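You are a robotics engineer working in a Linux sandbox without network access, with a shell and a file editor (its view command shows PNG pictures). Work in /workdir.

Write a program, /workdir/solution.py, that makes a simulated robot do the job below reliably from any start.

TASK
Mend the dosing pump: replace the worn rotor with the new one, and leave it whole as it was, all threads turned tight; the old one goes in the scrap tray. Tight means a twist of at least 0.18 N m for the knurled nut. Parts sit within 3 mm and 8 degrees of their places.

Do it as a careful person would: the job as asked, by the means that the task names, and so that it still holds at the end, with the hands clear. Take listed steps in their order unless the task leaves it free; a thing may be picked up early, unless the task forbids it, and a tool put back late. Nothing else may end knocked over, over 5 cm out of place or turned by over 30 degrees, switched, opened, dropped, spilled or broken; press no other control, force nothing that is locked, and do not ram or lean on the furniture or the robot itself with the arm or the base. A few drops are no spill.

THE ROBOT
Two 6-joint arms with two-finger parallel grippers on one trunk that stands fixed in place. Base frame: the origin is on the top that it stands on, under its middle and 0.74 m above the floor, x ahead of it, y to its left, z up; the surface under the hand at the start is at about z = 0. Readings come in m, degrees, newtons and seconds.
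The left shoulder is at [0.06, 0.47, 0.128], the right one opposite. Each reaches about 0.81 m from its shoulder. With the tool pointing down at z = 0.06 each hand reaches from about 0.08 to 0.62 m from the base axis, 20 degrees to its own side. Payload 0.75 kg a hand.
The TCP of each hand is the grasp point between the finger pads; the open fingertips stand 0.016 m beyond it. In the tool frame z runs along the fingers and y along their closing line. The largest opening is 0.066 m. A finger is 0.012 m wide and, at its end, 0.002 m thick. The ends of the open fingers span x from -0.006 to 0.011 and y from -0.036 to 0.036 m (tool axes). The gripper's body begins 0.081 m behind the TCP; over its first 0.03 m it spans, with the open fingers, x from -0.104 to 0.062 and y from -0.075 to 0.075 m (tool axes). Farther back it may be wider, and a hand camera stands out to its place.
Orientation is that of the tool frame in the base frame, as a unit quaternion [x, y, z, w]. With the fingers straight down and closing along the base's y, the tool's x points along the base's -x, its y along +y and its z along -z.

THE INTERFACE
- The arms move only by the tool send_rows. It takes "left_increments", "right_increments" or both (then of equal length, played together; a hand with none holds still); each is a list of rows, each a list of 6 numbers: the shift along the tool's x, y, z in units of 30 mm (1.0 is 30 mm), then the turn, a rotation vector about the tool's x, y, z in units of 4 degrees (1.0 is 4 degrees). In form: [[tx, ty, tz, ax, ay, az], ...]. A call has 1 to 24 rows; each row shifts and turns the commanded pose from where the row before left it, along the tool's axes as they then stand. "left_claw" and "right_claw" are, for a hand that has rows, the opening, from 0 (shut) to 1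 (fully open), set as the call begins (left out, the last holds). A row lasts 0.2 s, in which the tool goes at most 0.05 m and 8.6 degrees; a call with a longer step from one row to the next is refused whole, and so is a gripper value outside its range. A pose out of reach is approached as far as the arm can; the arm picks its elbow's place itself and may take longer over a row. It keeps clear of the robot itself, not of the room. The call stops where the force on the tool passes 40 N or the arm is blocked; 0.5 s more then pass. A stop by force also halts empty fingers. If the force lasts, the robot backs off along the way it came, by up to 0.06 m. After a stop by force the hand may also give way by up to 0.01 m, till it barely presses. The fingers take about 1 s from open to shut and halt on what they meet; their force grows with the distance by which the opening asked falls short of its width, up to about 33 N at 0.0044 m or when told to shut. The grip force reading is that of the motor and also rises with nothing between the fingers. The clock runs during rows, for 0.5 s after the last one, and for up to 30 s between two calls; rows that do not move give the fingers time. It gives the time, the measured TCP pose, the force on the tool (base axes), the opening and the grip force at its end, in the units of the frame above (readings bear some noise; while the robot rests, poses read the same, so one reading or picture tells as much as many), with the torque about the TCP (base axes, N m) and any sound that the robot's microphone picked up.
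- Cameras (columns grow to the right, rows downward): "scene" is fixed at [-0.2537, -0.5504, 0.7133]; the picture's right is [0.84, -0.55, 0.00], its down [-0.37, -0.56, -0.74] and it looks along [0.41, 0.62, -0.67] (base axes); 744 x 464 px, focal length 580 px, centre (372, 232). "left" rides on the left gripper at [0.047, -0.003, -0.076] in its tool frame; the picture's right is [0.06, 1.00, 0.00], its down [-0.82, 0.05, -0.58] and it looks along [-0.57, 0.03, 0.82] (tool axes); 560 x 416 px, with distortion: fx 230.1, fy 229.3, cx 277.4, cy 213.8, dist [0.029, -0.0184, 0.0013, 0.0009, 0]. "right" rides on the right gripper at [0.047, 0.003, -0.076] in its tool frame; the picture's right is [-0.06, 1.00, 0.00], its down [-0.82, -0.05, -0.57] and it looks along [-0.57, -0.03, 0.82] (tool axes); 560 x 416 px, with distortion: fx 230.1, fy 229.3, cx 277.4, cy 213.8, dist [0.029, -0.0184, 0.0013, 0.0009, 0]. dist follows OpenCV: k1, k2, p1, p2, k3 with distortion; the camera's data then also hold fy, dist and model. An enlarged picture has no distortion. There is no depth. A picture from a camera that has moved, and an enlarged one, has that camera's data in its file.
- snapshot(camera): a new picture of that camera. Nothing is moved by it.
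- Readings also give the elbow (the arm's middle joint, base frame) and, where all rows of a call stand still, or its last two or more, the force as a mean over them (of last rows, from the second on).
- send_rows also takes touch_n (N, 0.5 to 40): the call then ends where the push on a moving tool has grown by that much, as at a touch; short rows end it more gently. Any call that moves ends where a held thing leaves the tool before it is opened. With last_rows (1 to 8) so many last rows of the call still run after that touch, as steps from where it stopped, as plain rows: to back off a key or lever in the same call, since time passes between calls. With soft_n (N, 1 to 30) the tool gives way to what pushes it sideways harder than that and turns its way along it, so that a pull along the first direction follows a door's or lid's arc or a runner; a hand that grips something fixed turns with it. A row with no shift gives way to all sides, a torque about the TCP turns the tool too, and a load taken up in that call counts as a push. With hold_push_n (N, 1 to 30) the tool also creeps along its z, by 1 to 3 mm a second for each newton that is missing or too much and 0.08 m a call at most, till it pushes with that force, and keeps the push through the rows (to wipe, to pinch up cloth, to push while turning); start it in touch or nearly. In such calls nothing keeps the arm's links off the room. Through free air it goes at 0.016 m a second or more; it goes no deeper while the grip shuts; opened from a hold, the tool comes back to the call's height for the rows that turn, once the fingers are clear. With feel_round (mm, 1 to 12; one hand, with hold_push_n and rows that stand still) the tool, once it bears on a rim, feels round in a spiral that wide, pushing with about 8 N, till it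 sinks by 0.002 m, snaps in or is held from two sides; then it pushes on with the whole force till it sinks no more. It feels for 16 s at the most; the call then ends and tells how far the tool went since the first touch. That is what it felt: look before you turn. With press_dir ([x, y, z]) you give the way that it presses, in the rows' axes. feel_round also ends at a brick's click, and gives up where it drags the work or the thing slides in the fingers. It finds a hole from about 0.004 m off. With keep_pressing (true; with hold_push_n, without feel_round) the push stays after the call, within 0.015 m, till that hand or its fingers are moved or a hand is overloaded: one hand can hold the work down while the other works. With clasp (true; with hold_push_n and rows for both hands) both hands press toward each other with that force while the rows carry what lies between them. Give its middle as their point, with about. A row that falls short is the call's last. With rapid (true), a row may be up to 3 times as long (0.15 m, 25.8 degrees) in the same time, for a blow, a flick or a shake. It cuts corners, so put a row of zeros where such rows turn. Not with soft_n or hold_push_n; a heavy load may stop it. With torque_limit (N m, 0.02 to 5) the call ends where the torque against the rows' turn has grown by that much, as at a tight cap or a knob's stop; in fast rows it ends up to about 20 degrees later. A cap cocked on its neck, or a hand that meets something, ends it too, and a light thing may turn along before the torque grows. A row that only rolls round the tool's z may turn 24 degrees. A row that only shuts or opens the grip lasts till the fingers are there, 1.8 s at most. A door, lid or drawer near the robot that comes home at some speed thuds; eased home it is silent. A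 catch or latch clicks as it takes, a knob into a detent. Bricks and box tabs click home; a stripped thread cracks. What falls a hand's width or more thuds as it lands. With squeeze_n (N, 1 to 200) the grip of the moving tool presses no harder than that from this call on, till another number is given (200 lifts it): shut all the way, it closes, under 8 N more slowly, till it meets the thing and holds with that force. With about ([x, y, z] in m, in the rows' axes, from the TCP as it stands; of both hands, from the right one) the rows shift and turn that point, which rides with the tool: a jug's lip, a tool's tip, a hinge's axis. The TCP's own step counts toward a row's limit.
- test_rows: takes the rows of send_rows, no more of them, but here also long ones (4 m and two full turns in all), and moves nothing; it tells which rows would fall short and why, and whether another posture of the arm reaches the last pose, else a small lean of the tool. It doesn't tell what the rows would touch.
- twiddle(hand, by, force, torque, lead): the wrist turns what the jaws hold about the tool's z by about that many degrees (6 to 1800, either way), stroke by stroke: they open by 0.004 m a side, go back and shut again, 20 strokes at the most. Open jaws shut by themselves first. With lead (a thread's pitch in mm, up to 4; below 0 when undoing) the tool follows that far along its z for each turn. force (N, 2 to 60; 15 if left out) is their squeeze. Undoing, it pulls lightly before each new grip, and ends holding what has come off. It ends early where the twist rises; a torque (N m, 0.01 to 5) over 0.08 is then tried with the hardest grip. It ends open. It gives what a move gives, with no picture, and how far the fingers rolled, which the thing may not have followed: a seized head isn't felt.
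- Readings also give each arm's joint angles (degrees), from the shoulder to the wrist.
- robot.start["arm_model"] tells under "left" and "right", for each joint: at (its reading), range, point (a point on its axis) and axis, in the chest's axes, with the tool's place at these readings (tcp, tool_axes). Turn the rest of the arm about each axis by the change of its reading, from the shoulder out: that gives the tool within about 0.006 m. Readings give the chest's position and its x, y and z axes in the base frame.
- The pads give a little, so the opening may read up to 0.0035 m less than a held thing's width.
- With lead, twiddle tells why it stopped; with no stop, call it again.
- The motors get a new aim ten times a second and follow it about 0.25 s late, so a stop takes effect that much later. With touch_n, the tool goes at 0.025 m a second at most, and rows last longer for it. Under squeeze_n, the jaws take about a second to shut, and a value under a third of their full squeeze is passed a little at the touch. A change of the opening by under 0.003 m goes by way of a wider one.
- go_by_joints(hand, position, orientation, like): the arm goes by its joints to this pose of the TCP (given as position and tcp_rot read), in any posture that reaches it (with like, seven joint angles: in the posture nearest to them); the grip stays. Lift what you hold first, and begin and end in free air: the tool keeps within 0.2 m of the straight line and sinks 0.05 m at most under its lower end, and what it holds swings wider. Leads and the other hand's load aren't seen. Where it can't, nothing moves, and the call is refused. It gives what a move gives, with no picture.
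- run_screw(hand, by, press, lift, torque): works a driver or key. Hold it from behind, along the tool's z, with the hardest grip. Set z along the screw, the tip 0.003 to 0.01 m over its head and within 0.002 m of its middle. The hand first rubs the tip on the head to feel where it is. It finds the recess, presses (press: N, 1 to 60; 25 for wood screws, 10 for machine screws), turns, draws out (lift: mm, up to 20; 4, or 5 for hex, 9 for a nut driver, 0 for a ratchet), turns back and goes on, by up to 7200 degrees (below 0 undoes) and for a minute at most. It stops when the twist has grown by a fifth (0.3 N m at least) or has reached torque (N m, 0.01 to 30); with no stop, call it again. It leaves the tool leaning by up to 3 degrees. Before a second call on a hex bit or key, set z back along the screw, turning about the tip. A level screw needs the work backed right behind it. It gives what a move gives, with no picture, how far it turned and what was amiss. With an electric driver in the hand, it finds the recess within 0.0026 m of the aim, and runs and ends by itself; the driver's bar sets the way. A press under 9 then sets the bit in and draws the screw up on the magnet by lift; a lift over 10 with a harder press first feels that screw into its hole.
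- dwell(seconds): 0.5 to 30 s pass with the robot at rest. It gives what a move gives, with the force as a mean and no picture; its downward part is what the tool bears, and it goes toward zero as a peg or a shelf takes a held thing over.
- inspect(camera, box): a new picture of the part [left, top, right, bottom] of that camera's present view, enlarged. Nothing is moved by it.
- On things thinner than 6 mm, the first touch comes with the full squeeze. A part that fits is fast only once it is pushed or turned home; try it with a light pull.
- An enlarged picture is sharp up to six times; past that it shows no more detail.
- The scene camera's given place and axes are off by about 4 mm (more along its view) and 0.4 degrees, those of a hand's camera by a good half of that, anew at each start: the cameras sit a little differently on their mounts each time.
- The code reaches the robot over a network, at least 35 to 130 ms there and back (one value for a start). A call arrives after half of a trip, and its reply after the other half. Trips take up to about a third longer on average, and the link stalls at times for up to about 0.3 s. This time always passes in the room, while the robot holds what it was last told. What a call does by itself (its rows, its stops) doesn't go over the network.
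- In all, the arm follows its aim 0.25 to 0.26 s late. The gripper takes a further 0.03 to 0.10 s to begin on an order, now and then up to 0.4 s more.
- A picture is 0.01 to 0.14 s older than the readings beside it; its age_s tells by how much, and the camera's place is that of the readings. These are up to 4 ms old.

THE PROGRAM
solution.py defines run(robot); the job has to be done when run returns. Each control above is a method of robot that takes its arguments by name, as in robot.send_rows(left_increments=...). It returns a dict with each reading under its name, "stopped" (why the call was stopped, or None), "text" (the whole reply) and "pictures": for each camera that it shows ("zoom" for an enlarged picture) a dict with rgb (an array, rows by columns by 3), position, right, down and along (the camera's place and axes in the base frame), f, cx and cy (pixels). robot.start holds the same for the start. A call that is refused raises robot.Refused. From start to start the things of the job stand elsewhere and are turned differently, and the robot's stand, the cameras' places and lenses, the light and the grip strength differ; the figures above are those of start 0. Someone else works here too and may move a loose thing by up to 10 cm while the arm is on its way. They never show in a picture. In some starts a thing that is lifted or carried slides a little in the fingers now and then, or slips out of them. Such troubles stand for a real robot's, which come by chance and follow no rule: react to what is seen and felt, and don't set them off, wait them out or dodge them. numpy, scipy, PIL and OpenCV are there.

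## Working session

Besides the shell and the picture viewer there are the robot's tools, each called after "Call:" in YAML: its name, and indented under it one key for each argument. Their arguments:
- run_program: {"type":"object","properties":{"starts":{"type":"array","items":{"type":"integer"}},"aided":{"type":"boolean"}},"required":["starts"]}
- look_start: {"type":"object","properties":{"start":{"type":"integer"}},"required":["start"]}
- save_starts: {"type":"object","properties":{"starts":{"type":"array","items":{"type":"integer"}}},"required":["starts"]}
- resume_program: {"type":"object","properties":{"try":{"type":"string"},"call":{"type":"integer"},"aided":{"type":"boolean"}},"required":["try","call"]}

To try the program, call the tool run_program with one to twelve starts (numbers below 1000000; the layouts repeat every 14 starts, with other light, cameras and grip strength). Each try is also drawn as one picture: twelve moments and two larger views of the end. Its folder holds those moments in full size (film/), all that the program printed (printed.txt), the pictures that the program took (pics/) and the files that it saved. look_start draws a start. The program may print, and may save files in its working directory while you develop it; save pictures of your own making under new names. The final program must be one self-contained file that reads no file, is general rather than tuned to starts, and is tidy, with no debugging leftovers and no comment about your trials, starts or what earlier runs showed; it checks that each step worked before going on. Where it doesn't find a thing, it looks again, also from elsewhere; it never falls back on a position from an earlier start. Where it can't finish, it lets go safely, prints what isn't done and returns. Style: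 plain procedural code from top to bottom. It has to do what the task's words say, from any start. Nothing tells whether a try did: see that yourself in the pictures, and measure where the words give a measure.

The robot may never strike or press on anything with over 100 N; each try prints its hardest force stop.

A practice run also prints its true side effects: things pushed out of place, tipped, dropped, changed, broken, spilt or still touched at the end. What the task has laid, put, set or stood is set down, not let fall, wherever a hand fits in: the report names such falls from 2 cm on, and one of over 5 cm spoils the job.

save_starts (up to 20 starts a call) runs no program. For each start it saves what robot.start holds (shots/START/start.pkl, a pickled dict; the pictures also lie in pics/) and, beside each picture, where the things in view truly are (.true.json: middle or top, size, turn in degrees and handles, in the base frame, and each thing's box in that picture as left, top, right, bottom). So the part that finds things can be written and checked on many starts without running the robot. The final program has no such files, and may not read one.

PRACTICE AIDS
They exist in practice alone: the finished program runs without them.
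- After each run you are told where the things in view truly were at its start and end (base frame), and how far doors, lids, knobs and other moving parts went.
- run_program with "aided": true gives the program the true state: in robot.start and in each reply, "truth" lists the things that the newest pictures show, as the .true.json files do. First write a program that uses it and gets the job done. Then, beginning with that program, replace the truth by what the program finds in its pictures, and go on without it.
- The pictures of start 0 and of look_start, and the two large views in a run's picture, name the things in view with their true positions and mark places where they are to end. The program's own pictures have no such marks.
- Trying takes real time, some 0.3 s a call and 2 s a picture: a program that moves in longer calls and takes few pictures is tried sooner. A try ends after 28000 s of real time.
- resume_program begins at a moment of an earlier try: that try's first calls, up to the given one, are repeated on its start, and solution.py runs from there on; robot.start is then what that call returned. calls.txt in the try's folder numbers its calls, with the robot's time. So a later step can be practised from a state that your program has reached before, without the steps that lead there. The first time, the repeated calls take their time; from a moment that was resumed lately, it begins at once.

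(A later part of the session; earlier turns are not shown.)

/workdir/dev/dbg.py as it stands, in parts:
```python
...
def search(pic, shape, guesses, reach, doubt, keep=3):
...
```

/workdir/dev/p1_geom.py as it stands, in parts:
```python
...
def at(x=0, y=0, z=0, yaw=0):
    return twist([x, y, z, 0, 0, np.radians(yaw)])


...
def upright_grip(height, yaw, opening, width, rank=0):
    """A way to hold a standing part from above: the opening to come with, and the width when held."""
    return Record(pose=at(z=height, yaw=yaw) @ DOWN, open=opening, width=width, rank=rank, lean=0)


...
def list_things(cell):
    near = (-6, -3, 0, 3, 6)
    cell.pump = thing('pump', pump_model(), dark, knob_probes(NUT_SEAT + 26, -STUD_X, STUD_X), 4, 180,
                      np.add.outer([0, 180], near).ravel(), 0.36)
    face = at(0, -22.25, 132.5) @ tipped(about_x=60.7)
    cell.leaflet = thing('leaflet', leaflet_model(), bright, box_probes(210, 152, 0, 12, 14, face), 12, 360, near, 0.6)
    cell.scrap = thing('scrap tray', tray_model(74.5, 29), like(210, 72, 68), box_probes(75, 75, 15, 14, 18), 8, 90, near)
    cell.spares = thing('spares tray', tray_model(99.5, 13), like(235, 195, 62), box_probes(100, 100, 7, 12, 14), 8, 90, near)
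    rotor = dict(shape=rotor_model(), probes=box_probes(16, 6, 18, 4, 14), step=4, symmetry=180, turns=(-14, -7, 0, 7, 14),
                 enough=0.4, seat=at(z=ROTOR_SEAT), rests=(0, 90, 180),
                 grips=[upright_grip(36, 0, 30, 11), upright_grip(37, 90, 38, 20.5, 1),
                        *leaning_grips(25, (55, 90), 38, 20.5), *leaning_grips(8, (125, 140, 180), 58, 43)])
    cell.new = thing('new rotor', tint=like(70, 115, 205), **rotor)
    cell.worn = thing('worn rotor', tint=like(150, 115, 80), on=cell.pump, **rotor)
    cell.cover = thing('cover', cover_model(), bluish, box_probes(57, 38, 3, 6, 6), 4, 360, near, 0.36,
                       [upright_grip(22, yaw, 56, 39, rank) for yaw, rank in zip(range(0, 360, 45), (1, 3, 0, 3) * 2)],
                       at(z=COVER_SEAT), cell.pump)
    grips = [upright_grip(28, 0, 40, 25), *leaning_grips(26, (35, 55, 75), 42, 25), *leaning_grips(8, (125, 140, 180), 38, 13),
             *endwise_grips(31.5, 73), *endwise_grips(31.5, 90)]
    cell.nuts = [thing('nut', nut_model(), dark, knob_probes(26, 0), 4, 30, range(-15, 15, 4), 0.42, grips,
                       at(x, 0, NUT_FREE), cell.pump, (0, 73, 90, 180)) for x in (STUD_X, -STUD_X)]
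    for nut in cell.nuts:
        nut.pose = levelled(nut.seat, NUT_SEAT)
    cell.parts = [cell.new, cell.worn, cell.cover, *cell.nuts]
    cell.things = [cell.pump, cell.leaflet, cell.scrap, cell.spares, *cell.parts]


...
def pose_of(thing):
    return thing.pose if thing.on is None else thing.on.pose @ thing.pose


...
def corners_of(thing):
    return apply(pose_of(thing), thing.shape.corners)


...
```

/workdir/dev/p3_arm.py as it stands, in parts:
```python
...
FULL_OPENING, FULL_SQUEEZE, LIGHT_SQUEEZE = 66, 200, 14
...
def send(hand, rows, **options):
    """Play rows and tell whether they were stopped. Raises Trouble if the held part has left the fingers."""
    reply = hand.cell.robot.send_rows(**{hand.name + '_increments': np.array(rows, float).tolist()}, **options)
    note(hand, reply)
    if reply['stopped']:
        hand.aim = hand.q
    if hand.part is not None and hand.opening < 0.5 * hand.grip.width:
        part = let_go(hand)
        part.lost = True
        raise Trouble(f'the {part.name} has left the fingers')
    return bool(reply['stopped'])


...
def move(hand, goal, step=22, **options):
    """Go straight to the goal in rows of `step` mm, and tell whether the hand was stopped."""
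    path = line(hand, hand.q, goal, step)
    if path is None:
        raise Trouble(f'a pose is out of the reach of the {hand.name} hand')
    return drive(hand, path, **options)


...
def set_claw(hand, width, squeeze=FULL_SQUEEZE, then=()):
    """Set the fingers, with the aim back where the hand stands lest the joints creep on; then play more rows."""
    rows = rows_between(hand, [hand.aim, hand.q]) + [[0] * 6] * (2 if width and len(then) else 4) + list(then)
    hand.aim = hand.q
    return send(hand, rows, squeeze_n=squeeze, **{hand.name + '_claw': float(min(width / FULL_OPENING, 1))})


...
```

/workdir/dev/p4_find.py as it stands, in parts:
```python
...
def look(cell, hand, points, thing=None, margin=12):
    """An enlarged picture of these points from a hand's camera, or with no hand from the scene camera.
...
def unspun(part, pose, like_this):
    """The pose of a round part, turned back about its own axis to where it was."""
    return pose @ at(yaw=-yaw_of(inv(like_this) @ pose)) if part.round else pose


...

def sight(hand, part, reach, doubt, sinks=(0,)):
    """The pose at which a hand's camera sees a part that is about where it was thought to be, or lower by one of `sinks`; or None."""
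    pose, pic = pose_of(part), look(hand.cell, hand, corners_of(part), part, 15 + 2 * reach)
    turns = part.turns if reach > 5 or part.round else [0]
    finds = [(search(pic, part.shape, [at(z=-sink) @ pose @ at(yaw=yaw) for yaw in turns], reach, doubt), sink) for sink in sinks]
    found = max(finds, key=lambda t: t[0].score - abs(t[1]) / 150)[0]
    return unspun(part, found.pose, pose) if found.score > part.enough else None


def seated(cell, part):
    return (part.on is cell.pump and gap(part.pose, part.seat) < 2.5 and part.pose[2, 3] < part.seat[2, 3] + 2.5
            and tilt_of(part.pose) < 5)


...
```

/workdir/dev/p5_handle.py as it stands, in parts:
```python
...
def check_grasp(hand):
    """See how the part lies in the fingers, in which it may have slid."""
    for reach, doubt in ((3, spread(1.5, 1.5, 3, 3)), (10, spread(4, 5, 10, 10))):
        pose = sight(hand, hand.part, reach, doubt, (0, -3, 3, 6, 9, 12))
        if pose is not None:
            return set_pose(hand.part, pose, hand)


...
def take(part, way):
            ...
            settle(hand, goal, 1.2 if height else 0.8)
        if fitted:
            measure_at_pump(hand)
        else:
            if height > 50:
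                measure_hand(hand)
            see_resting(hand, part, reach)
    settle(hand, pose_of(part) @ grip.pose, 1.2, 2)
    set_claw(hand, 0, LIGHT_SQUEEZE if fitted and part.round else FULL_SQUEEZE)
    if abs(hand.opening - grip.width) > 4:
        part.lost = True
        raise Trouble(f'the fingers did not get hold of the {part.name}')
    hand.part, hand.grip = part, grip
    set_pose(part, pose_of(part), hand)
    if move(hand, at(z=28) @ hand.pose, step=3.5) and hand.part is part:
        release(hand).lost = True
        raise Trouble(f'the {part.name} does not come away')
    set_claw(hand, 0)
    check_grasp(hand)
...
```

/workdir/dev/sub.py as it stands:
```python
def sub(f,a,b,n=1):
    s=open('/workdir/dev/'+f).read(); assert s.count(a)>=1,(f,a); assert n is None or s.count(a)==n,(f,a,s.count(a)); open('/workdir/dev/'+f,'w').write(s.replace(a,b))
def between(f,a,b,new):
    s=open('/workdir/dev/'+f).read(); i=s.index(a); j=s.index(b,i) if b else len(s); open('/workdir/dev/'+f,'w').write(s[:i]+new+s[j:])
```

```bash
cd /workdir/dev; export OMP_NUM_THREADS=1; python3 - <<'E'
from sub import *
between('p4_find.py','def sight(','def seated','''def sight(hand, part, reach, doubt, sinks=()):
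    """The pose at which a hand's camera sees a part that is about where it was thought to be, or None.

    If the fit is poor there, it is also tried lower by each of `sinks`.
    """
    pose, pic = pose_of(part), look(hand.cell, hand, corners_of(part), part, 15 + 2 * reach)
    guesses = [pose @ at(yaw=yaw) for yaw in (part.turns if reach > 5 or part.round else [0])]
    found = search(pic, part.shape, guesses, reach, doubt)
    for sink in sinks if found.score < 0.58 else ():
        lower = search(pic, part.shape, [at(z=-sink) @ guess for guess in guesses], reach, doubt)
        found = lower if lower.score > found.score + 0.03 else found
    return unspun(part, found.pose, pose) if found.score > part.enough else None


''')
sub('p5_handle.py','(0, -3, 3, 6, 9, 12))','(3, 6, 9, 12, -4))')
sub('p1_geom.py','upright_grip(36, 0, 30, 11)','upright_grip(34, 0, 30, 11)')
sub('p5_handle.py','''    set_claw(hand, 0, LIGHT_SQUEEZE if fitted and part.round else FULL_SQUEEZE)
    if abs(hand.opening - grip.width) > 4:
''','''    squeeze = LIGHT_SQUEEZE if fitted and part.round else FULL_SQUEEZE
    set_claw(hand, 0, squeeze)
    if hand.opening > grip.width + 2.5:  # the tips have caught a wider piece below
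        set_claw(hand, grip.open)
        move(hand, at(z=3) @ hand.pose)
        set_claw(hand, 0, squeeze)
    if abs(hand.opening - grip.width) > 4:
''')
sub('p3_arm.py','''    if reply['stopped']:
        hand.aim = hand.q
    if hand.part is not None and hand.opening < 0.5 * hand.grip.width:
''','''    empty = hand.part is not None and hand.opening < 0.5 * hand.grip.width
    if reply['stopped'] or empty:
        hand.aim = hand.q
    if empty:
''')
E
grep -h "> take\|claw': 0.0" ../runs/03[34]_start1*/log.txt | awk '/> take/{n=$5" "$6; w=1; next} w&&/claw/{for(i=1;i<=NF;i++) if($i=="o") print n,int($(i+1)+.5); w=0}' | sort | uniq -c
```

```text
      1 cover None 20
      2 cover None 21
      2 cover None 23
      1 cover None 24
      1 cover None 25
     42 cover None 39
     19 new rotor 11
      3 new rotor 15
      1 new rotor 21
      1 new rotor 24
      3 nut None 13
     17 nut None 23
     27 nut None 24
     43 nut None 25
      2 nut None 33
     20 worn rotor 11
      2 worn rotor 21
      1 worn rotor 24
```

```bash
cd /workdir; ls; ls dev; wc -l dev/p*.py; cat dev/build.sh
```

```text
__pycache__
dev
m.png
m1.png
m2.png
mont.py
pics
runs
shots
solution.py
start0
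an1.py
an10.py
an11.py
an12.py
an2.py
an3.py
an4.py
an5.py
an6.py
an7.py
an8.py
an9.py
ba1.pkl
ba2.pkl
build.sh
dbg.py
e1.py
e2.py
e3.py
e4.py
geo.py
kv.py
lg.sh
lib.py
lib0.py
map.py
mock.py
o1.txt
o2.txt
o3.txt
o4.txt
o5.txt
old
old2
p1_geom.py
p2_vision.py
p3_arm.py
p4_find.py
p5_handle.py
p6_job.py
sub.py
t1.py
t10.py
t11.py
t12.py
t13.py
t14.py
t15.py
t16.py
t2.py
t3.py
t4.py
t5.py
t6.py
t7.py
t8.py
t9.py
tt.py
vis.py
x1.py
x10.py
x11.py
x12.py
x13.py
x14.py
x15.py
x16.py
x17.py
x18.py
x19.py
x2.py
x20.py
x21.py
x22.py
x23.py
x24.py
x25.py
x3.py
x4.py
x5.py
x6.py
x7.py
x8.py
x9.py
xd.py
xr.py
  311 dev/p1_geom.py
  207 dev/p2_vision.py
  269 dev/p3_arm.py
  273 dev/p4_find.py
  353 dev/p5_handle.py
  115 dev/p6_job.py
 1528 total
#!/bin/bash
cd /workdir/dev; cat p[0-9]_*.py "$@" > ../solution.py; python3 -m py_compile ../solution.py
```

```bash
cd /workdir/dev; cat p1_geom.py p2_vision.py
```

```text
"""Mend the dosing pump: nuts off, cover off, swap the rotor, cover on, nuts tight.

Lengths are in mm. A pose is a 4 x 4 matrix in the base frame. Things are found by fitting
the edges of simple solid models to pictures. The pump, which stands level on the bench, also
serves to measure how far each hand truly lies from its readings.
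"""
from types import SimpleNamespace as Record

import cv2
import numpy as np
from numpy.linalg import inv, norm
from scipy.spatial import ConvexHull
from scipy.spatial.transform import Rotation


class Trouble(Exception):
    """A step that could not be done."""


# ---------------------------------------------------------------- poses

def twist(v):
    """Pose from a shift and a rotation vector."""
    pose = np.eye(4)
    pose[:3, :3] = cv2.Rodrigues(np.array(v[3:], float))[0]
    pose[:3, 3] = v[:3]
    return pose


def untwist(pose):
    return np.r_[pose[:3, 3], Rotation.from_matrix(pose[:3, :3]).as_rotvec()]


def at(x=0, y=0, z=0, yaw=0):
    return twist([x, y, z, 0, 0, np.radians(yaw)])


def tipped(about_x=0, about_y=0):
    return twist([0, 0, 0, np.radians(about_x), np.radians(about_y), 0])


def from_axes(position, axes):
    return twist(np.r_[position, Rotation.from_matrix(np.transpose(axes)).as_rotvec()])


def apply(pose, points):
    return points @ pose[:3, :3].T + pose[:3, 3]


def yaw_of(pose):
    return np.degrees(np.arctan2(-pose[0, 1], pose[1, 1]))


def tilt_of(pose):
    return np.degrees(np.arccos(np.clip(pose[2, 2], -1, 1)))


def levelled(pose, z=None):
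    return at(*pose[:2, 3], pose[2, 3] if z is None else z, yaw_of(pose))


def gap(a, b):
    """Level distance between two poses."""
    return norm(a[:2, 3] - b[:2, 3])


DOWN = tipped(about_y=180)


# ---------------------------------------------------------------- models

def lathe(profile, x=0, y=0, sides=32):
    """Corners of a round solid with this (radius, height) profile."""
    a = np.arange(sides) * 2 * np.pi / sides
    return np.vstack([np.c_[x + r * np.cos(a), y + r * np.sin(a), np.full(sides, z)] for r, z in profile])


def prism(plan, heights):
    return np.vstack([np.c_[plan, np.full(len(plan), z)] for z in heights])


def block(half_x, half_y, heights, corner=0):
    """Corners of a box, with its upright edges rounded by `corner`."""
    angles = np.radians(np.add.outer([0, 90, 180, 270], [1, 30, 60, 89] if corner else [45]).ravel())
    way = np.c_[np.cos(angles), np.sin(angles)]
    return prism(np.sign(way) * [half_x - corner, half_y - corner] + corner * way, heights)


def filled(low, high, step):
    """Points that fill a box."""
    sides = [np.linspace(a, b, int((b - a) / step + 1.5)) for a, b in zip(low, high)]
    return np.stack(np.meshgrid(*sides), -1).reshape(-1, 3)


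def grid(reach, step):
    return filled([-reach, -reach, 0], [reach, reach, 0], step)


def planes_of(solids):
    return [np.unique(ConvexHull(points).equations.round(4), axis=0) for points in solids]


def placed(solids, pose):
    return [planes @ inv(pose) for planes in solids]


def room(solids, points):
    """How far each point at least stays from the solids; below 0 inside one."""
    return np.min([(points @ planes[:, :3].T + planes[:, 3]).max(1) for planes in solids], axis=0)


def model(solids=(), glass=(), loops=(), hiders=()):
    """Edge model of convex parts. Glass hides nothing, hiders show no edge, loops are bare edges."""
    ends, normals = [], []
    for points in [*solids, *glass]:
        hull = ConvexHull(points)
        face, k = np.nonzero(hull.neighbors > np.arange(len(hull.neighbors))[:, None])
        pair = hull.equations[np.c_[face, hull.neighbors[face, k]], :3]
        bent = (pair[:, 0] * pair[:, 1]).sum(1) < 0.9995
        ends.append(points[np.c_[hull.simplices[face, (k + 1) % 3], hull.simplices[face, (k + 2) % 3]]][bent])
        normals.append(pair[bent])
    for points in loops:
        ends.append(np.stack([points, np.roll(points, -1, 0)], 1)[:len(points) if len(points) > 2 else 1])
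        normals.append(np.zeros_like(ends[-1]))
    return Record(ends=np.vstack(ends), normals=np.vstack(normals), opaque=planes_of([*solids, *hiders]),
                  bulk=planes_of([*solids, *glass, *hiders]), corners=np.vstack([*solids, *glass, *loops, *hiders]))


def pump_model():
    body = [block(52.15 + r, 42.15 + r, [z], r) for r, z in ((3.75, 4), (3.75, 62), (3.25, 63.9), (1.9, 65.3), (0.2, 65.8))]
    solids = [np.vstack(body), lathe([(36.85, 66), (36.85, 84)], sides=48)]
    loops = [block(85, 60, [4]), lathe([(31, 84)], sides=48)]
    for side in (-1, 1):
        solids.append(lathe([(8.9, 66), (8.9, 84)], x=side * 46))
        solids.append(lathe([(3, 84), (3, 99), (1.8, 100)], x=side * 46, sides=20))
        for profile in ([(5.75, 20), (5.75, 45.9)], [(4, 45.9), (4, 53.5), (3.2, 59)]):
            solids.append(apply(at(side * 20, 0, 75.5) @ tipped(about_x=90), lathe(profile, sides=24)))
        loops += [lathe([(3.2, 5.5)], side * 73.2, y, 16) for y in (-47, 47)]
    return model(solids, loops=loops, hiders=[block(84.5, 59.5, [0, 3.5])])


def rotor_model():
    corner = np.array([[19.6, 4], [18.9, 5.75], [17.3, 6.5], [8.1, 8]])
    plate = np.vstack([corner * signs for signs in ([1, 1], [-1, 1], [-1, -1], [1, -1])])
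    handle = np.vstack([block(10.55, 5.7, [15.8, 30.7]), block(9.95, 5.1, [31.3])])
    rollers = [lathe([(5.8, 2), (5.8, 13.8)], x, sides=24) for x in (-16, 16)]
    return model([block(8.1, 8.1, [0, 15.85]), prism(plate, [0, 2]), prism(plate, [13.8, 15.8]), handle, *rollers])


def nut_model():
    rims = [lathe([(r, z)], sides=24) for r, z in ((13, 20), (13, 30), (11.55, 31.5))]
    for rim in rims:
        rim[1::2, :2] *= 1 - 1 / rim[0, 0]
    return model([lathe([(6.9, 0), (6.9, 16)])], loops=[*rims, lathe([(4.3, 0)], sides=16)],
                 hiders=[lathe([(6.8, 16.1), (11.9, 20.1), (11.9, 30), (10.45, 31.4)], sides=24)])


def cover_model():
    return model(glass=[block(57, 38, [0, 4]), lathe([(19.85, 4.5), (19.85, 19.5)])],
                 loops=[lathe([(3.55, 2.4)], x, sides=16) for x in (-46, 46)])


def tray_model(half, height):
    wall = block(3, half - 3, [0, height]) + [half - 3.5, 0, 0]
    return model(loops=[block(half, half, [z], 10) for z in (0.5, height)],
                 hiders=[apply(at(yaw=yaw), wall) for yaw in (0, 90, 180, 270)])


def leaflet_model():
    return model([np.array([[x, y, z] for x in (-210, 210) for y, z in ((-96.5, 0), (96.5, 0), (52, 265))])])


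def finger_corners(opening, back, margin=0):
    """Both fingers in the tool frame, from their tips to `back` mm behind the tips."""
    tip = np.array([[-1, 0, 15.5], [8.8, 0, 15.5], [8.8, 1.5, 15.5], [-1, 1.5, 15.5]])
    flare = np.array([[-0.344, 0.089, -1], [0.21, 0.089, -1], [0.21, 0.403, -1], [-0.344, 0.403, -1]])
    tip = tip + margin * np.array([[-1, -1, 1], [1, -1, 1], [1, 1, 1], [-1, 1, 1]])
    corners = np.vstack([tip, tip + back * flare]) + [0, opening / 2, 0]
    return [corners, corners * [1, -1, 1]]


def own_solids(opening):
    """What of its own gripper a hand's camera sees: the fingers and their carriers."""
    carrier = block(26, 28, [-78, -42]) + [0, opening / 2 + 42, 0]
    return planes_of([*finger_corners(opening, 75, 1), carrier, carrier * [1, -1, 1]])


GRIPPER_BODY = [filled([-28, -75, -115], [28, 75, -80], 15), filled([-106, -28, -160], [62, 28, -80], 18),
                filled([-35, -35, -240], [35, 35, -160], 24)]
TRUNK = planes_of([lathe([(51, 0), (51, 62), (36, 105)], sides=12),
                   apply(at(30) @ tipped(about_y=-18), lathe([(17, 60), (20, 800)], sides=8))])
TRUNK_FOOT = model([lathe([(50, 0), (50, 42)], sides=48)], hiders=[lathe([(45, 42), (48, 58), (30, 95)], sides=12)])
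ARM_FOOT = lathe([(110, 0), (110, 15), (60, 110)], sides=12)

STUD_X, STUD_TOP, SHAFT_TOP = 46, 100, 80
ROTOR_SEAT, COVER_SEAT, NUT_SEAT, NUT_FREE, PITCH = 66, 84, 88, 94, 1
TRAY_FLOOR = 4


# ---------------------------------------------------------------- the things of the job

def like(*colour):
    """A tint that answers to this colour, however bright."""
    hue = np.diff(np.log(colour))
    return lambda logs: 2.5 * np.exp(-4 * ((np.diff(logs) - hue) ** 2).sum(-1) / (hue ** 2).sum())


def dark(logs):
    return -1.7 * logs.mean(-1)


def bright(logs):
    return 2.5 * logs.mean(-1)


def bluish(logs):
    return 6 * (logs[..., 2] - logs[..., 0])


def box_probes(half_x, half_y, z, inset, outset, pose=at()):
    """Pairs of points just inside and just outside a level rectangle."""
    shares = (-0.8, -0.3, 0.3, 0.8)
    return [apply(pose, np.array([point for side in (-1, 1) for share in shares for point in (
        (side * (half_x + by), share * half_y, z), (share * half_x, side * (half_y + by), z))])) for by in (-inset, outset)]


def knob_probes(z, *places):
    return [np.vstack([lathe([(radius, z)], x, sides=10) for x in places]) for radius in (9, 21)]


def upright_grip(height, yaw, opening, width, rank=0):
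    """A way to hold a standing part from above: the opening to come with, and the width when held."""
    return Record(pose=at(z=height, yaw=yaw) @ DOWN, open=opening, width=width, rank=rank, lean=0)


def leaning_grips(height, leans, opening, width):
    """Ways to hold a part with the fingertips across its x axis, leaning about that axis."""
    return [Record(pose=at(z=height, yaw=90) @ tipped(about_y=side * lean) @ DOWN @ at(x=-3.5, z=-12),
                   open=opening, width=width, rank=3, lean=lean) for lean in leans for side in (-1, 1)]


def endwise_grips(length, tilt):
    """Ways to hold a part that lies at this tilt by its two ends, which sets it level."""
    return [Record(pose=at(z=length / 2) @ tipped(about_x=-tilt) @ at(yaw=yaw) @ DOWN @ at(x=-3.5, z=-12),
                   open=length + 18, width=length, rank=4, lean=tilt) for yaw in (0, 180)]


def thing(name, shape, tint, probes, step, symmetry, turns, enough=0.45, grips=(), seat=None, on=None, rests=(0,)):
    """A thing of the job. Its pose is given on the pump or hand that it is `on`, else in the base frame.

    It is sought every `step` mm and over `symmetry` degrees for a place where its tint is stronger at
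    the inner probes than at the outer ones. There, its edges are fitted from each of `turns` on.
    `rests` are the tilts at which it comes to rest: standing, lying and upside down.
    """
    return Record(name=name, shape=shape, tint=tint, probes=probes, step=step, symmetry=symmetry, turns=sorted(turns, key=abs),
                  enough=enough, grips=grips, seat=seat, on=on, pose=None if on is None else seat, lost=False,
                  round=symmetry < 90, rests=rests)


def list_things(cell):
    near = (-6, -3, 0, 3, 6)
    cell.pump = thing('pump', pump_model(), dark, knob_probes(NUT_SEAT + 26, -STUD_X, STUD_X), 4, 180,
                      np.add.outer([0, 180], near).ravel(), 0.36)
    face = at(0, -22.25, 132.5) @ tipped(about_x=60.7)
    cell.leaflet = thing('leaflet', leaflet_model(), bright, box_probes(210, 152, 0, 12, 14, face), 12, 360, near, 0.6)
    cell.scrap = thing('scrap tray', tray_model(74.5, 29), like(210, 72, 68), box_probes(75, 75, 15, 14, 18), 8, 90, near)
    cell.spares = thing('spares tray', tray_model(99.5, 13), like(235, 195, 62), box_probes(100, 100, 7, 12, 14), 8, 90, near)
    rotor = dict(shape=rotor_model(), probes=box_probes(16, 6, 18, 4, 14), step=4, symmetry=180, turns=(-14, -7, 0, 7, 14),
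                 enough=0.4, seat=at(z=ROTOR_SEAT), rests=(0, 90, 180),
                 grips=[upright_grip(34, 0, 30, 11), upright_grip(37, 90, 38, 20.5, 1),
                        *leaning_grips(25, (55, 90), 38, 20.5), *leaning_grips(8, (125, 140, 180), 58, 43)])
    cell.new = thing('new rotor', tint=like(70, 115, 205), **rotor)
    cell.worn = thing('worn rotor', tint=like(150, 115, 80), on=cell.pump, **rotor)
    cell.cover = thing('cover', cover_model(), bluish, box_probes(57, 38, 3, 6, 6), 4, 360, near, 0.36,
                       [upright_grip(22, yaw, 56, 39, rank) for yaw, rank in zip(range(0, 360, 45), (1, 3, 0, 3) * 2)],
                       at(z=COVER_SEAT), cell.pump)
    grips = [upright_grip(28, 0, 40, 25), *leaning_grips(26, (35, 55, 75), 42, 25), *leaning_grips(8, (125, 140, 180), 38, 13),
             *endwise_grips(31.5, 73), *endwise_grips(31.5, 90)]
    cell.nuts = [thing('nut', nut_model(), dark, knob_probes(26, 0), 4, 30, range(-15, 15, 4), 0.42, grips,
                       at(x, 0, NUT_FREE), cell.pump, (0, 73, 90, 180)) for x in (STUD_X, -STUD_X)]
    for nut in cell.nuts:
        nut.pose = levelled(nut.seat, NUT_SEAT)
    cell.parts = [cell.new, cell.worn, cell.cover, *cell.nuts]
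    cell.things = [cell.pump, cell.leaflet, cell.scrap, cell.spares, *cell.parts]


def resting(part, tilt):
    """The pose of a part that touches the ground at this tilt, with its middle over the origin."""
    corners = apply(tipped(about_x=tilt), part.shape.corners)
    return at(0, -(corners[:, 1].min() + corners[:, 1].max()) / 2, -corners[:, 2].min()) @ tipped(about_x=tilt)


def toppled(part):
    """The tilt at which a part rests, or would if it were let go."""
    return min(part.rests, key=lambda rest: abs(rest - tilt_of(pose_of(part))))


def pose_of(thing):
    return thing.pose if thing.on is None else thing.on.pose @ thing.pose


def set_pose(thing, pose, on):
    thing.on, thing.pose = on, pose if on is None else inv(on.pose) @ pose


def corners_of(thing):
    return apply(pose_of(thing), thing.shape.corners)


def known(cell, but=()):
    return [t for t in cell.things if (t.on or t).pose is not None and all(t is not other for other in but)]


# ---------------------------------------------------------------- seeing

def prepared(shot, pose):
    """A picture with its camera's pose and its edge maps."""
    rgb = shot['rgb'].astype(np.float32)
    fine = np.sqrt(cv2.GaussianBlur(rgb, (0, 0), 0.9) + 4)
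    rough = cv2.GaussianBlur(fine, (0, 0), 1.2)
    gx, gy = cv2.Sobel(rough, -1, 1, 0) / 8, cv2.Sobel(rough, -1, 0, 1) / 8
    strength = (gx * gx + gy * gy).sum(2) + 0.09 ** 2
    grain = np.dstack([(gx * gx - gy * gy).sum(2) / strength, 2 * (gx * gy).sum(2) / strength])
    return Record(rgb=rgb, pose=pose, f=shot['f'], centre=np.array([shot['cx'], shot['cy']]) - 0.5,
                  size=np.array(rgb.shape[1::-1]), hiders=[], grain=cv2.GaussianBlur(grain, (0, 0), 1),
                  gx=cv2.Sobel(fine, -1, 1, 0) / 8, gy=cv2.Sobel(fine, -1, 0, 1) / 8)


def pixels(pic, points):
    seen = apply(inv(pic.pose), points)
    return seen[..., :2] / np.maximum(seen[..., 2:], 1) * pic.f + pic.centre


def on_level(pic, uv, z):
    """Where the rays through these pixels meet the level z."""
    rays = np.c_[(uv - pic.centre) / pic.f, np.ones(len(uv))] @ pic.pose[:3, :3].T
    return pic.pose[:3, 3] + rays * ((z - pic.pose[2, 3]) / np.minimum(rays[:, 2:], -1e-3))


def sample(image, uv, beyond=0):
    return cv2.remap(image, uv.astype(np.float32), None, cv2.INTER_LINEAR, borderValue=beyond)


def hidden(solids, eye, points):
    """Which points have one of the solids between them and the eye."""
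    points = points + 0.5 * (eye - points) / norm(eye - points, axis=1, keepdims=True)
    covered = np.zeros(len(points), bool)
    for planes in solids:
        start = points @ planes[:, :3].T + planes[:, 3] + 0.1
        slope = planes[:, :3] @ eye + planes[:, 3] + 0.1 - start
        crossing = -start / np.where(np.abs(slope) < 1e-9, 1e-9, slope)
        enter = np.where(slope < 0, crossing, 0).max(1).clip(0, None)
        covered |= enter < np.where(slope >= 0, crossing, 1).min(1).clip(None, 1)
    return covered


def outline(pic, shape, pose, step=4):
    """Points on a model's edges that should show in the picture, their normals in it, and their share of all."""
    eye = pic.pose[:3, 3]
    facing = np.einsum('ijk,ik->ij', shape.normals, apply(inv(pose), eye) - shape.ends[:, 0]) >= 0
    sharp = (shape.normals[:, 0] * shape.normals[:, 1]).sum(1) < 0.6
    ends = apply(pose, shape.ends[(facing[:, 0] != facing[:, 1]) | (facing.all(1) & sharp)])
    along = np.diff(pixels(pic, ends), axis=1)[:, 0]
    length = norm(along, axis=1).clip(1e-6, 2000)
    marks = np.arange(step / 2, length.sum(), step)
    k = np.searchsorted(np.cumsum(length), marks)
    points = ends[k, 1] + (ends[k, 0] - ends[k, 1]) * ((np.cumsum(length)[k] - marks) / length[k])[:, None]
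    uv = pixels(pic, points)
    bare = ~hidden(placed(shape.opaque, pose), eye, points)
    shown = bare & ((uv > 3) & (uv < pic.size - 4)).all(1)
    shown[shown] = ~hidden(pic.hiders, eye, points[shown])
    along = along[k[shown]]
    return points[shown], along[:, ::-1] * [-1, 1] / norm(along, axis=1, keepdims=True), shown.sum() / max(bare.sum(), 1)


def nearest_edges(pic, uv, normals, reach):
    """Offset along each normal to the likeliest edge, and how clear that edge is (0 to 1)."""
    steps = np.arange(-reach, reach + 0.01, 0.5)
    n = normals[:, None]
    t = n[..., ::-1] * [1, -1]
    lines = [uv[:, None] + n * steps[:, None] + t * aside for aside in (-1.5, 0, 1.5)]
    gx, gy = (sum(sample(g, line) for line in lines) / 3 for g in (pic.gx, pic.gy))
    edge = (norm(gx * n[..., :1] + gy * n[..., 1:], axis=2) - 1.5 * norm(gx * t[..., :1] + gy * t[..., 1:], axis=2))
    before, here, after = edge[:, :-2], edge[:, 1:-1], edge[:, 2:]
    peak = np.where((here >= before) & (here > after), here.clip(0), 0)
    best = (peak / (peak + 0.3) * np.exp(-1.4 * (steps[1:-1] / reach) ** 2)).argmax(1)
    k = np.arange(len(uv)), best
    between = (before[k] - after[k]) / np.minimum(before[k] - 2 * here[k] + after[k], -1e-6)
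    return steps[best + 1] + 0.25 * between.clip(-1, 1), peak[k] ** 2 / (peak[k] ** 2 + 0.01)


def spread(shift, lift, tilt, yaw, pose=at()):
    """Covariance of a pose in its own axes, from mm and degrees along and about level and upright axes."""
    axes = np.kron(np.eye(2), pose[:3, :3])
    return axes.T @ np.diag(np.r_[shift, shift, lift, np.radians([tilt, tilt, yaw])] ** 2) @ axes


def fit(pic, shape, guess, doubt, start=None):
    """Refine a pose till the model's edges lie on the picture's. The score is the share of them that do."""
    pose, prior = guess if start is None else start, inv(doubt)
    for reach in (8, 6, 4, 3, 2, 2):
        points, normals, share = outline(pic, shape, pose)
        if len(points) < 25:
            return Record(pose=guess, guess=guess, doubt=doubt, score=0, share=0)
        offset, clear = nearest_edges(pic, pixels(pic, points), normals, reach)
        seen = apply(inv(pic.pose), points)
        pull = np.c_[normals, -(normals * seen[:, :2]).sum(1) / seen[:, 2]] * (pic.f / seen[:, 2:])
        pull = pull @ (inv(pic.pose) @ pose)[:3, :3]
        slope = np.c_[pull, np.cross(apply(inv(pose), points), pull)]
        step, away = np.zeros(6), untwist(inv(guess) @ pose)
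        for _ in range(6):
            weight = clear / (1 + ((offset - slope @ step) / (0.25 * reach)) ** 2) ** 2 / 4
            certainty = slope.T @ (slope * weight[:, None]) + prior
            step = np.linalg.solve(certainty, slope.T @ (weight * offset) - prior @ away)
        pose = pose @ twist(step)
    return Record(pose=pose, guess=guess, doubt=inv(certainty), share=share,
                  score=np.mean(clear * (np.abs(offset - slope @ step) < 1)))


def best_shift(pic, shape, guess, shifts):
    """How well a model's edges agree with the picture at the best of these shifts (in base axes), and that pose."""
    points, normals, _ = outline(pic, shape, guess, 7)
    if len(points) < 12:
        return -1, guess
    wanted = np.c_[normals[:, 0] ** 2 - normals[:, 1] ** 2, 2 * normals[:, 0] * normals[:, 1]]
    scores = np.einsum('ijk,jk->i', sample(pic.grain, pixels(pic, points + shifts[:, None])), wanted) / len(points)
    return scores.max(), at(*shifts[scores.argmax()]) @ guess


def slide(pic, shape, guesses, shifts, keep):
    tries = sorted((best_shift(pic, shape, guess, shifts) for guess in guesses), key=lambda t: -t[0])
    return [pose for _, pose in tries[:keep]]


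def varied(pic, shape, pose, change):
    """A changed pose whose middle stays on the same line of sight."""
    changed = pose @ twist(change)
    was, now = (apply(p, shape.corners.mean(0)) - pic.pose[:3, 3] for p in (pose, changed))
    return at(*was * (norm(now) / norm(was)) - now) @ changed


def merit(found):
    return found.score * min(found.share / 0.3, 1)


def search(pic, shape, guesses, reach, doubt, keep=3):
    """Best fit from several guesses, each of which may be off by `reach` mm on the level and as `doubt` tells."""
    space = surroundings(shape, guesses[0], reach)
    pic = Record(**{**vars(pic), 'hiders': [planes for planes in pic.hiders if hidden([planes], pic.pose[:3, 3], space).any()]})
    step = 2.5 * norm(guesses[0][:3, 3] - pic.pose[:3, 3]) / pic.f
    starts = [guesses[0]] + slide(pic, shape, guesses, grid(reach, max(step, reach / 35)), keep)
    best = max((fit(pic, shape, pose, doubt) for pose in starts), key=merit)
    for changes in np.random.default_rng(0).multivariate_normal(np.zeros(6), doubt, (2, 20), check_valid='ignore'):
        if 0.15 < best.score < 0.78:
            starts = slide(pic, shape, [varied(pic, shape, best.pose, c) for c in changes], grid(5 * step, 0.7 * step), 2)
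            best = max([best] + [fit(pic, shape, best.guess, doubt, pose) for pose in starts], key=merit)
    return best


def surroundings(shape, pose, reach):
    """Points that fill the space in and round a model."""
    low, high = shape.corners.min(0) - [reach, reach, 0], shape.corners.max(0) + [reach, reach, 0]
    return apply(pose, filled(low, high, max(high - low) / 14))


def tint_map(pic, thing):
    """How strongly each pixel has the thing's tint; no number where the thing would be hidden."""
    tint = cv2.GaussianBlur(thing.tint(np.log(pic.rgb + 8)).astype(np.float32), (0, 0), 1)
    uv = np.dstack(np.meshgrid(*[np.arange(1.5, n, 4) for n in pic.size]))
    behind = hidden(pic.hiders, pic.pose[:3, 3], on_level(pic, uv.reshape(-1, 2), thing.probes[0][:, 2].mean() + 2))
    tint[cv2.resize(behind.reshape(uv.shape[:2]).astype(np.uint8), tint.shape[::-1]) > 0] = np.nan
    return tint


def contrast(pic, tint, thing, spots, yaw):
    """For the thing at each spot, by how much the tint at each inner probe passes that at the outer one."""
    inside, outside = (sample(tint, pixels(pic, apply(at(yaw=yaw), p) + spots[:, None]), np.nan) for p in thing.probes)
    return np.tanh(inside - outside)


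def has_tint(pic, tint, thing, pose):
    """Whether the tint is stronger within the outline of the thing at this pose than round it."""
    hull = cv2.convexHull(pixels(pic, apply(pose, thing.shape.corners)).clip(-9999, 9999).astype(np.int32))
    within = cv2.fillConvexPoly(np.zeros(tint.shape, np.uint8), hull, 1)
    width = 2 * int(np.sqrt(within.sum()) / 6) + 5
    inner, outer = (tint[(mask > 0) & np.isfinite(tint)] for mask in (within, cv2.dilate(within, np.ones((width, width))) - within))
    return min(len(inner), len(outer)) > 9 and np.percentile(inner, 70) - np.median(outer) > 0.25


def peaks(scored, apart, count):
    """The best of these (score, pose) pairs, leaving out those within `apart` mm of a better one's place and turn."""
    kept = []
    for score, pose in sorted(scored, key=lambda t: -t[0]):
        if len(kept) < count and all(gap(pose, p) > apart or abs(pose[:2, 0] @ p[:2, 0]) < 0.94 for _, p in kept):
            kept.append((score, pose))
    return kept


def likely_places(pic, tint, thing, middle, reach):
    """Up to four places round `middle` where the picture shows the thing's tint and edges in the thing's form."""
    spots, scored = middle + grid(reach, max(thing.step, reach / 88)), []
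    turn = np.degrees(thing.step / norm(thing.probes[0][:, :2], axis=1).max())
    for yaw in np.arange(0, thing.symmetry, turn):
        score = np.nan_to_num(contrast(pic, tint, thing, spots, yaw)).mean(1)
        image = score.reshape(round(len(spots) ** 0.5), -1).astype(np.float32)
        tops = np.nonzero((image == cv2.dilate(image, np.ones((7, 7)))).ravel() & (score > 0.2))[0]
        scored += [(score[k], at(*spots[k], yaw)) for k in tops[np.argsort(-score[tops])[:40]]]
    ranked = []
    for score, pose in peaks(scored, 4 * thing.step, 100):
        agreement, pose = max((best_shift(pic, thing.shape, pose @ at(yaw=k * turn), grid(2.5 * thing.step, thing.step / 3))
                               for k in (0, -0.5, 0.5, -1, 1)), key=lambda t: t[0])
        ranked.append((score + 2 * max(agreement, 0), pose))
    ranked = peaks(ranked, 5 * thing.step, 4)
    return [pose for score, pose in ranked if score > 0.7 * ranked[0][0]]


def camera_pose(shot):
    return from_axes(np.array(shot['position']) * 1000, [shot['right'], shot['down'], shot['along']])
```

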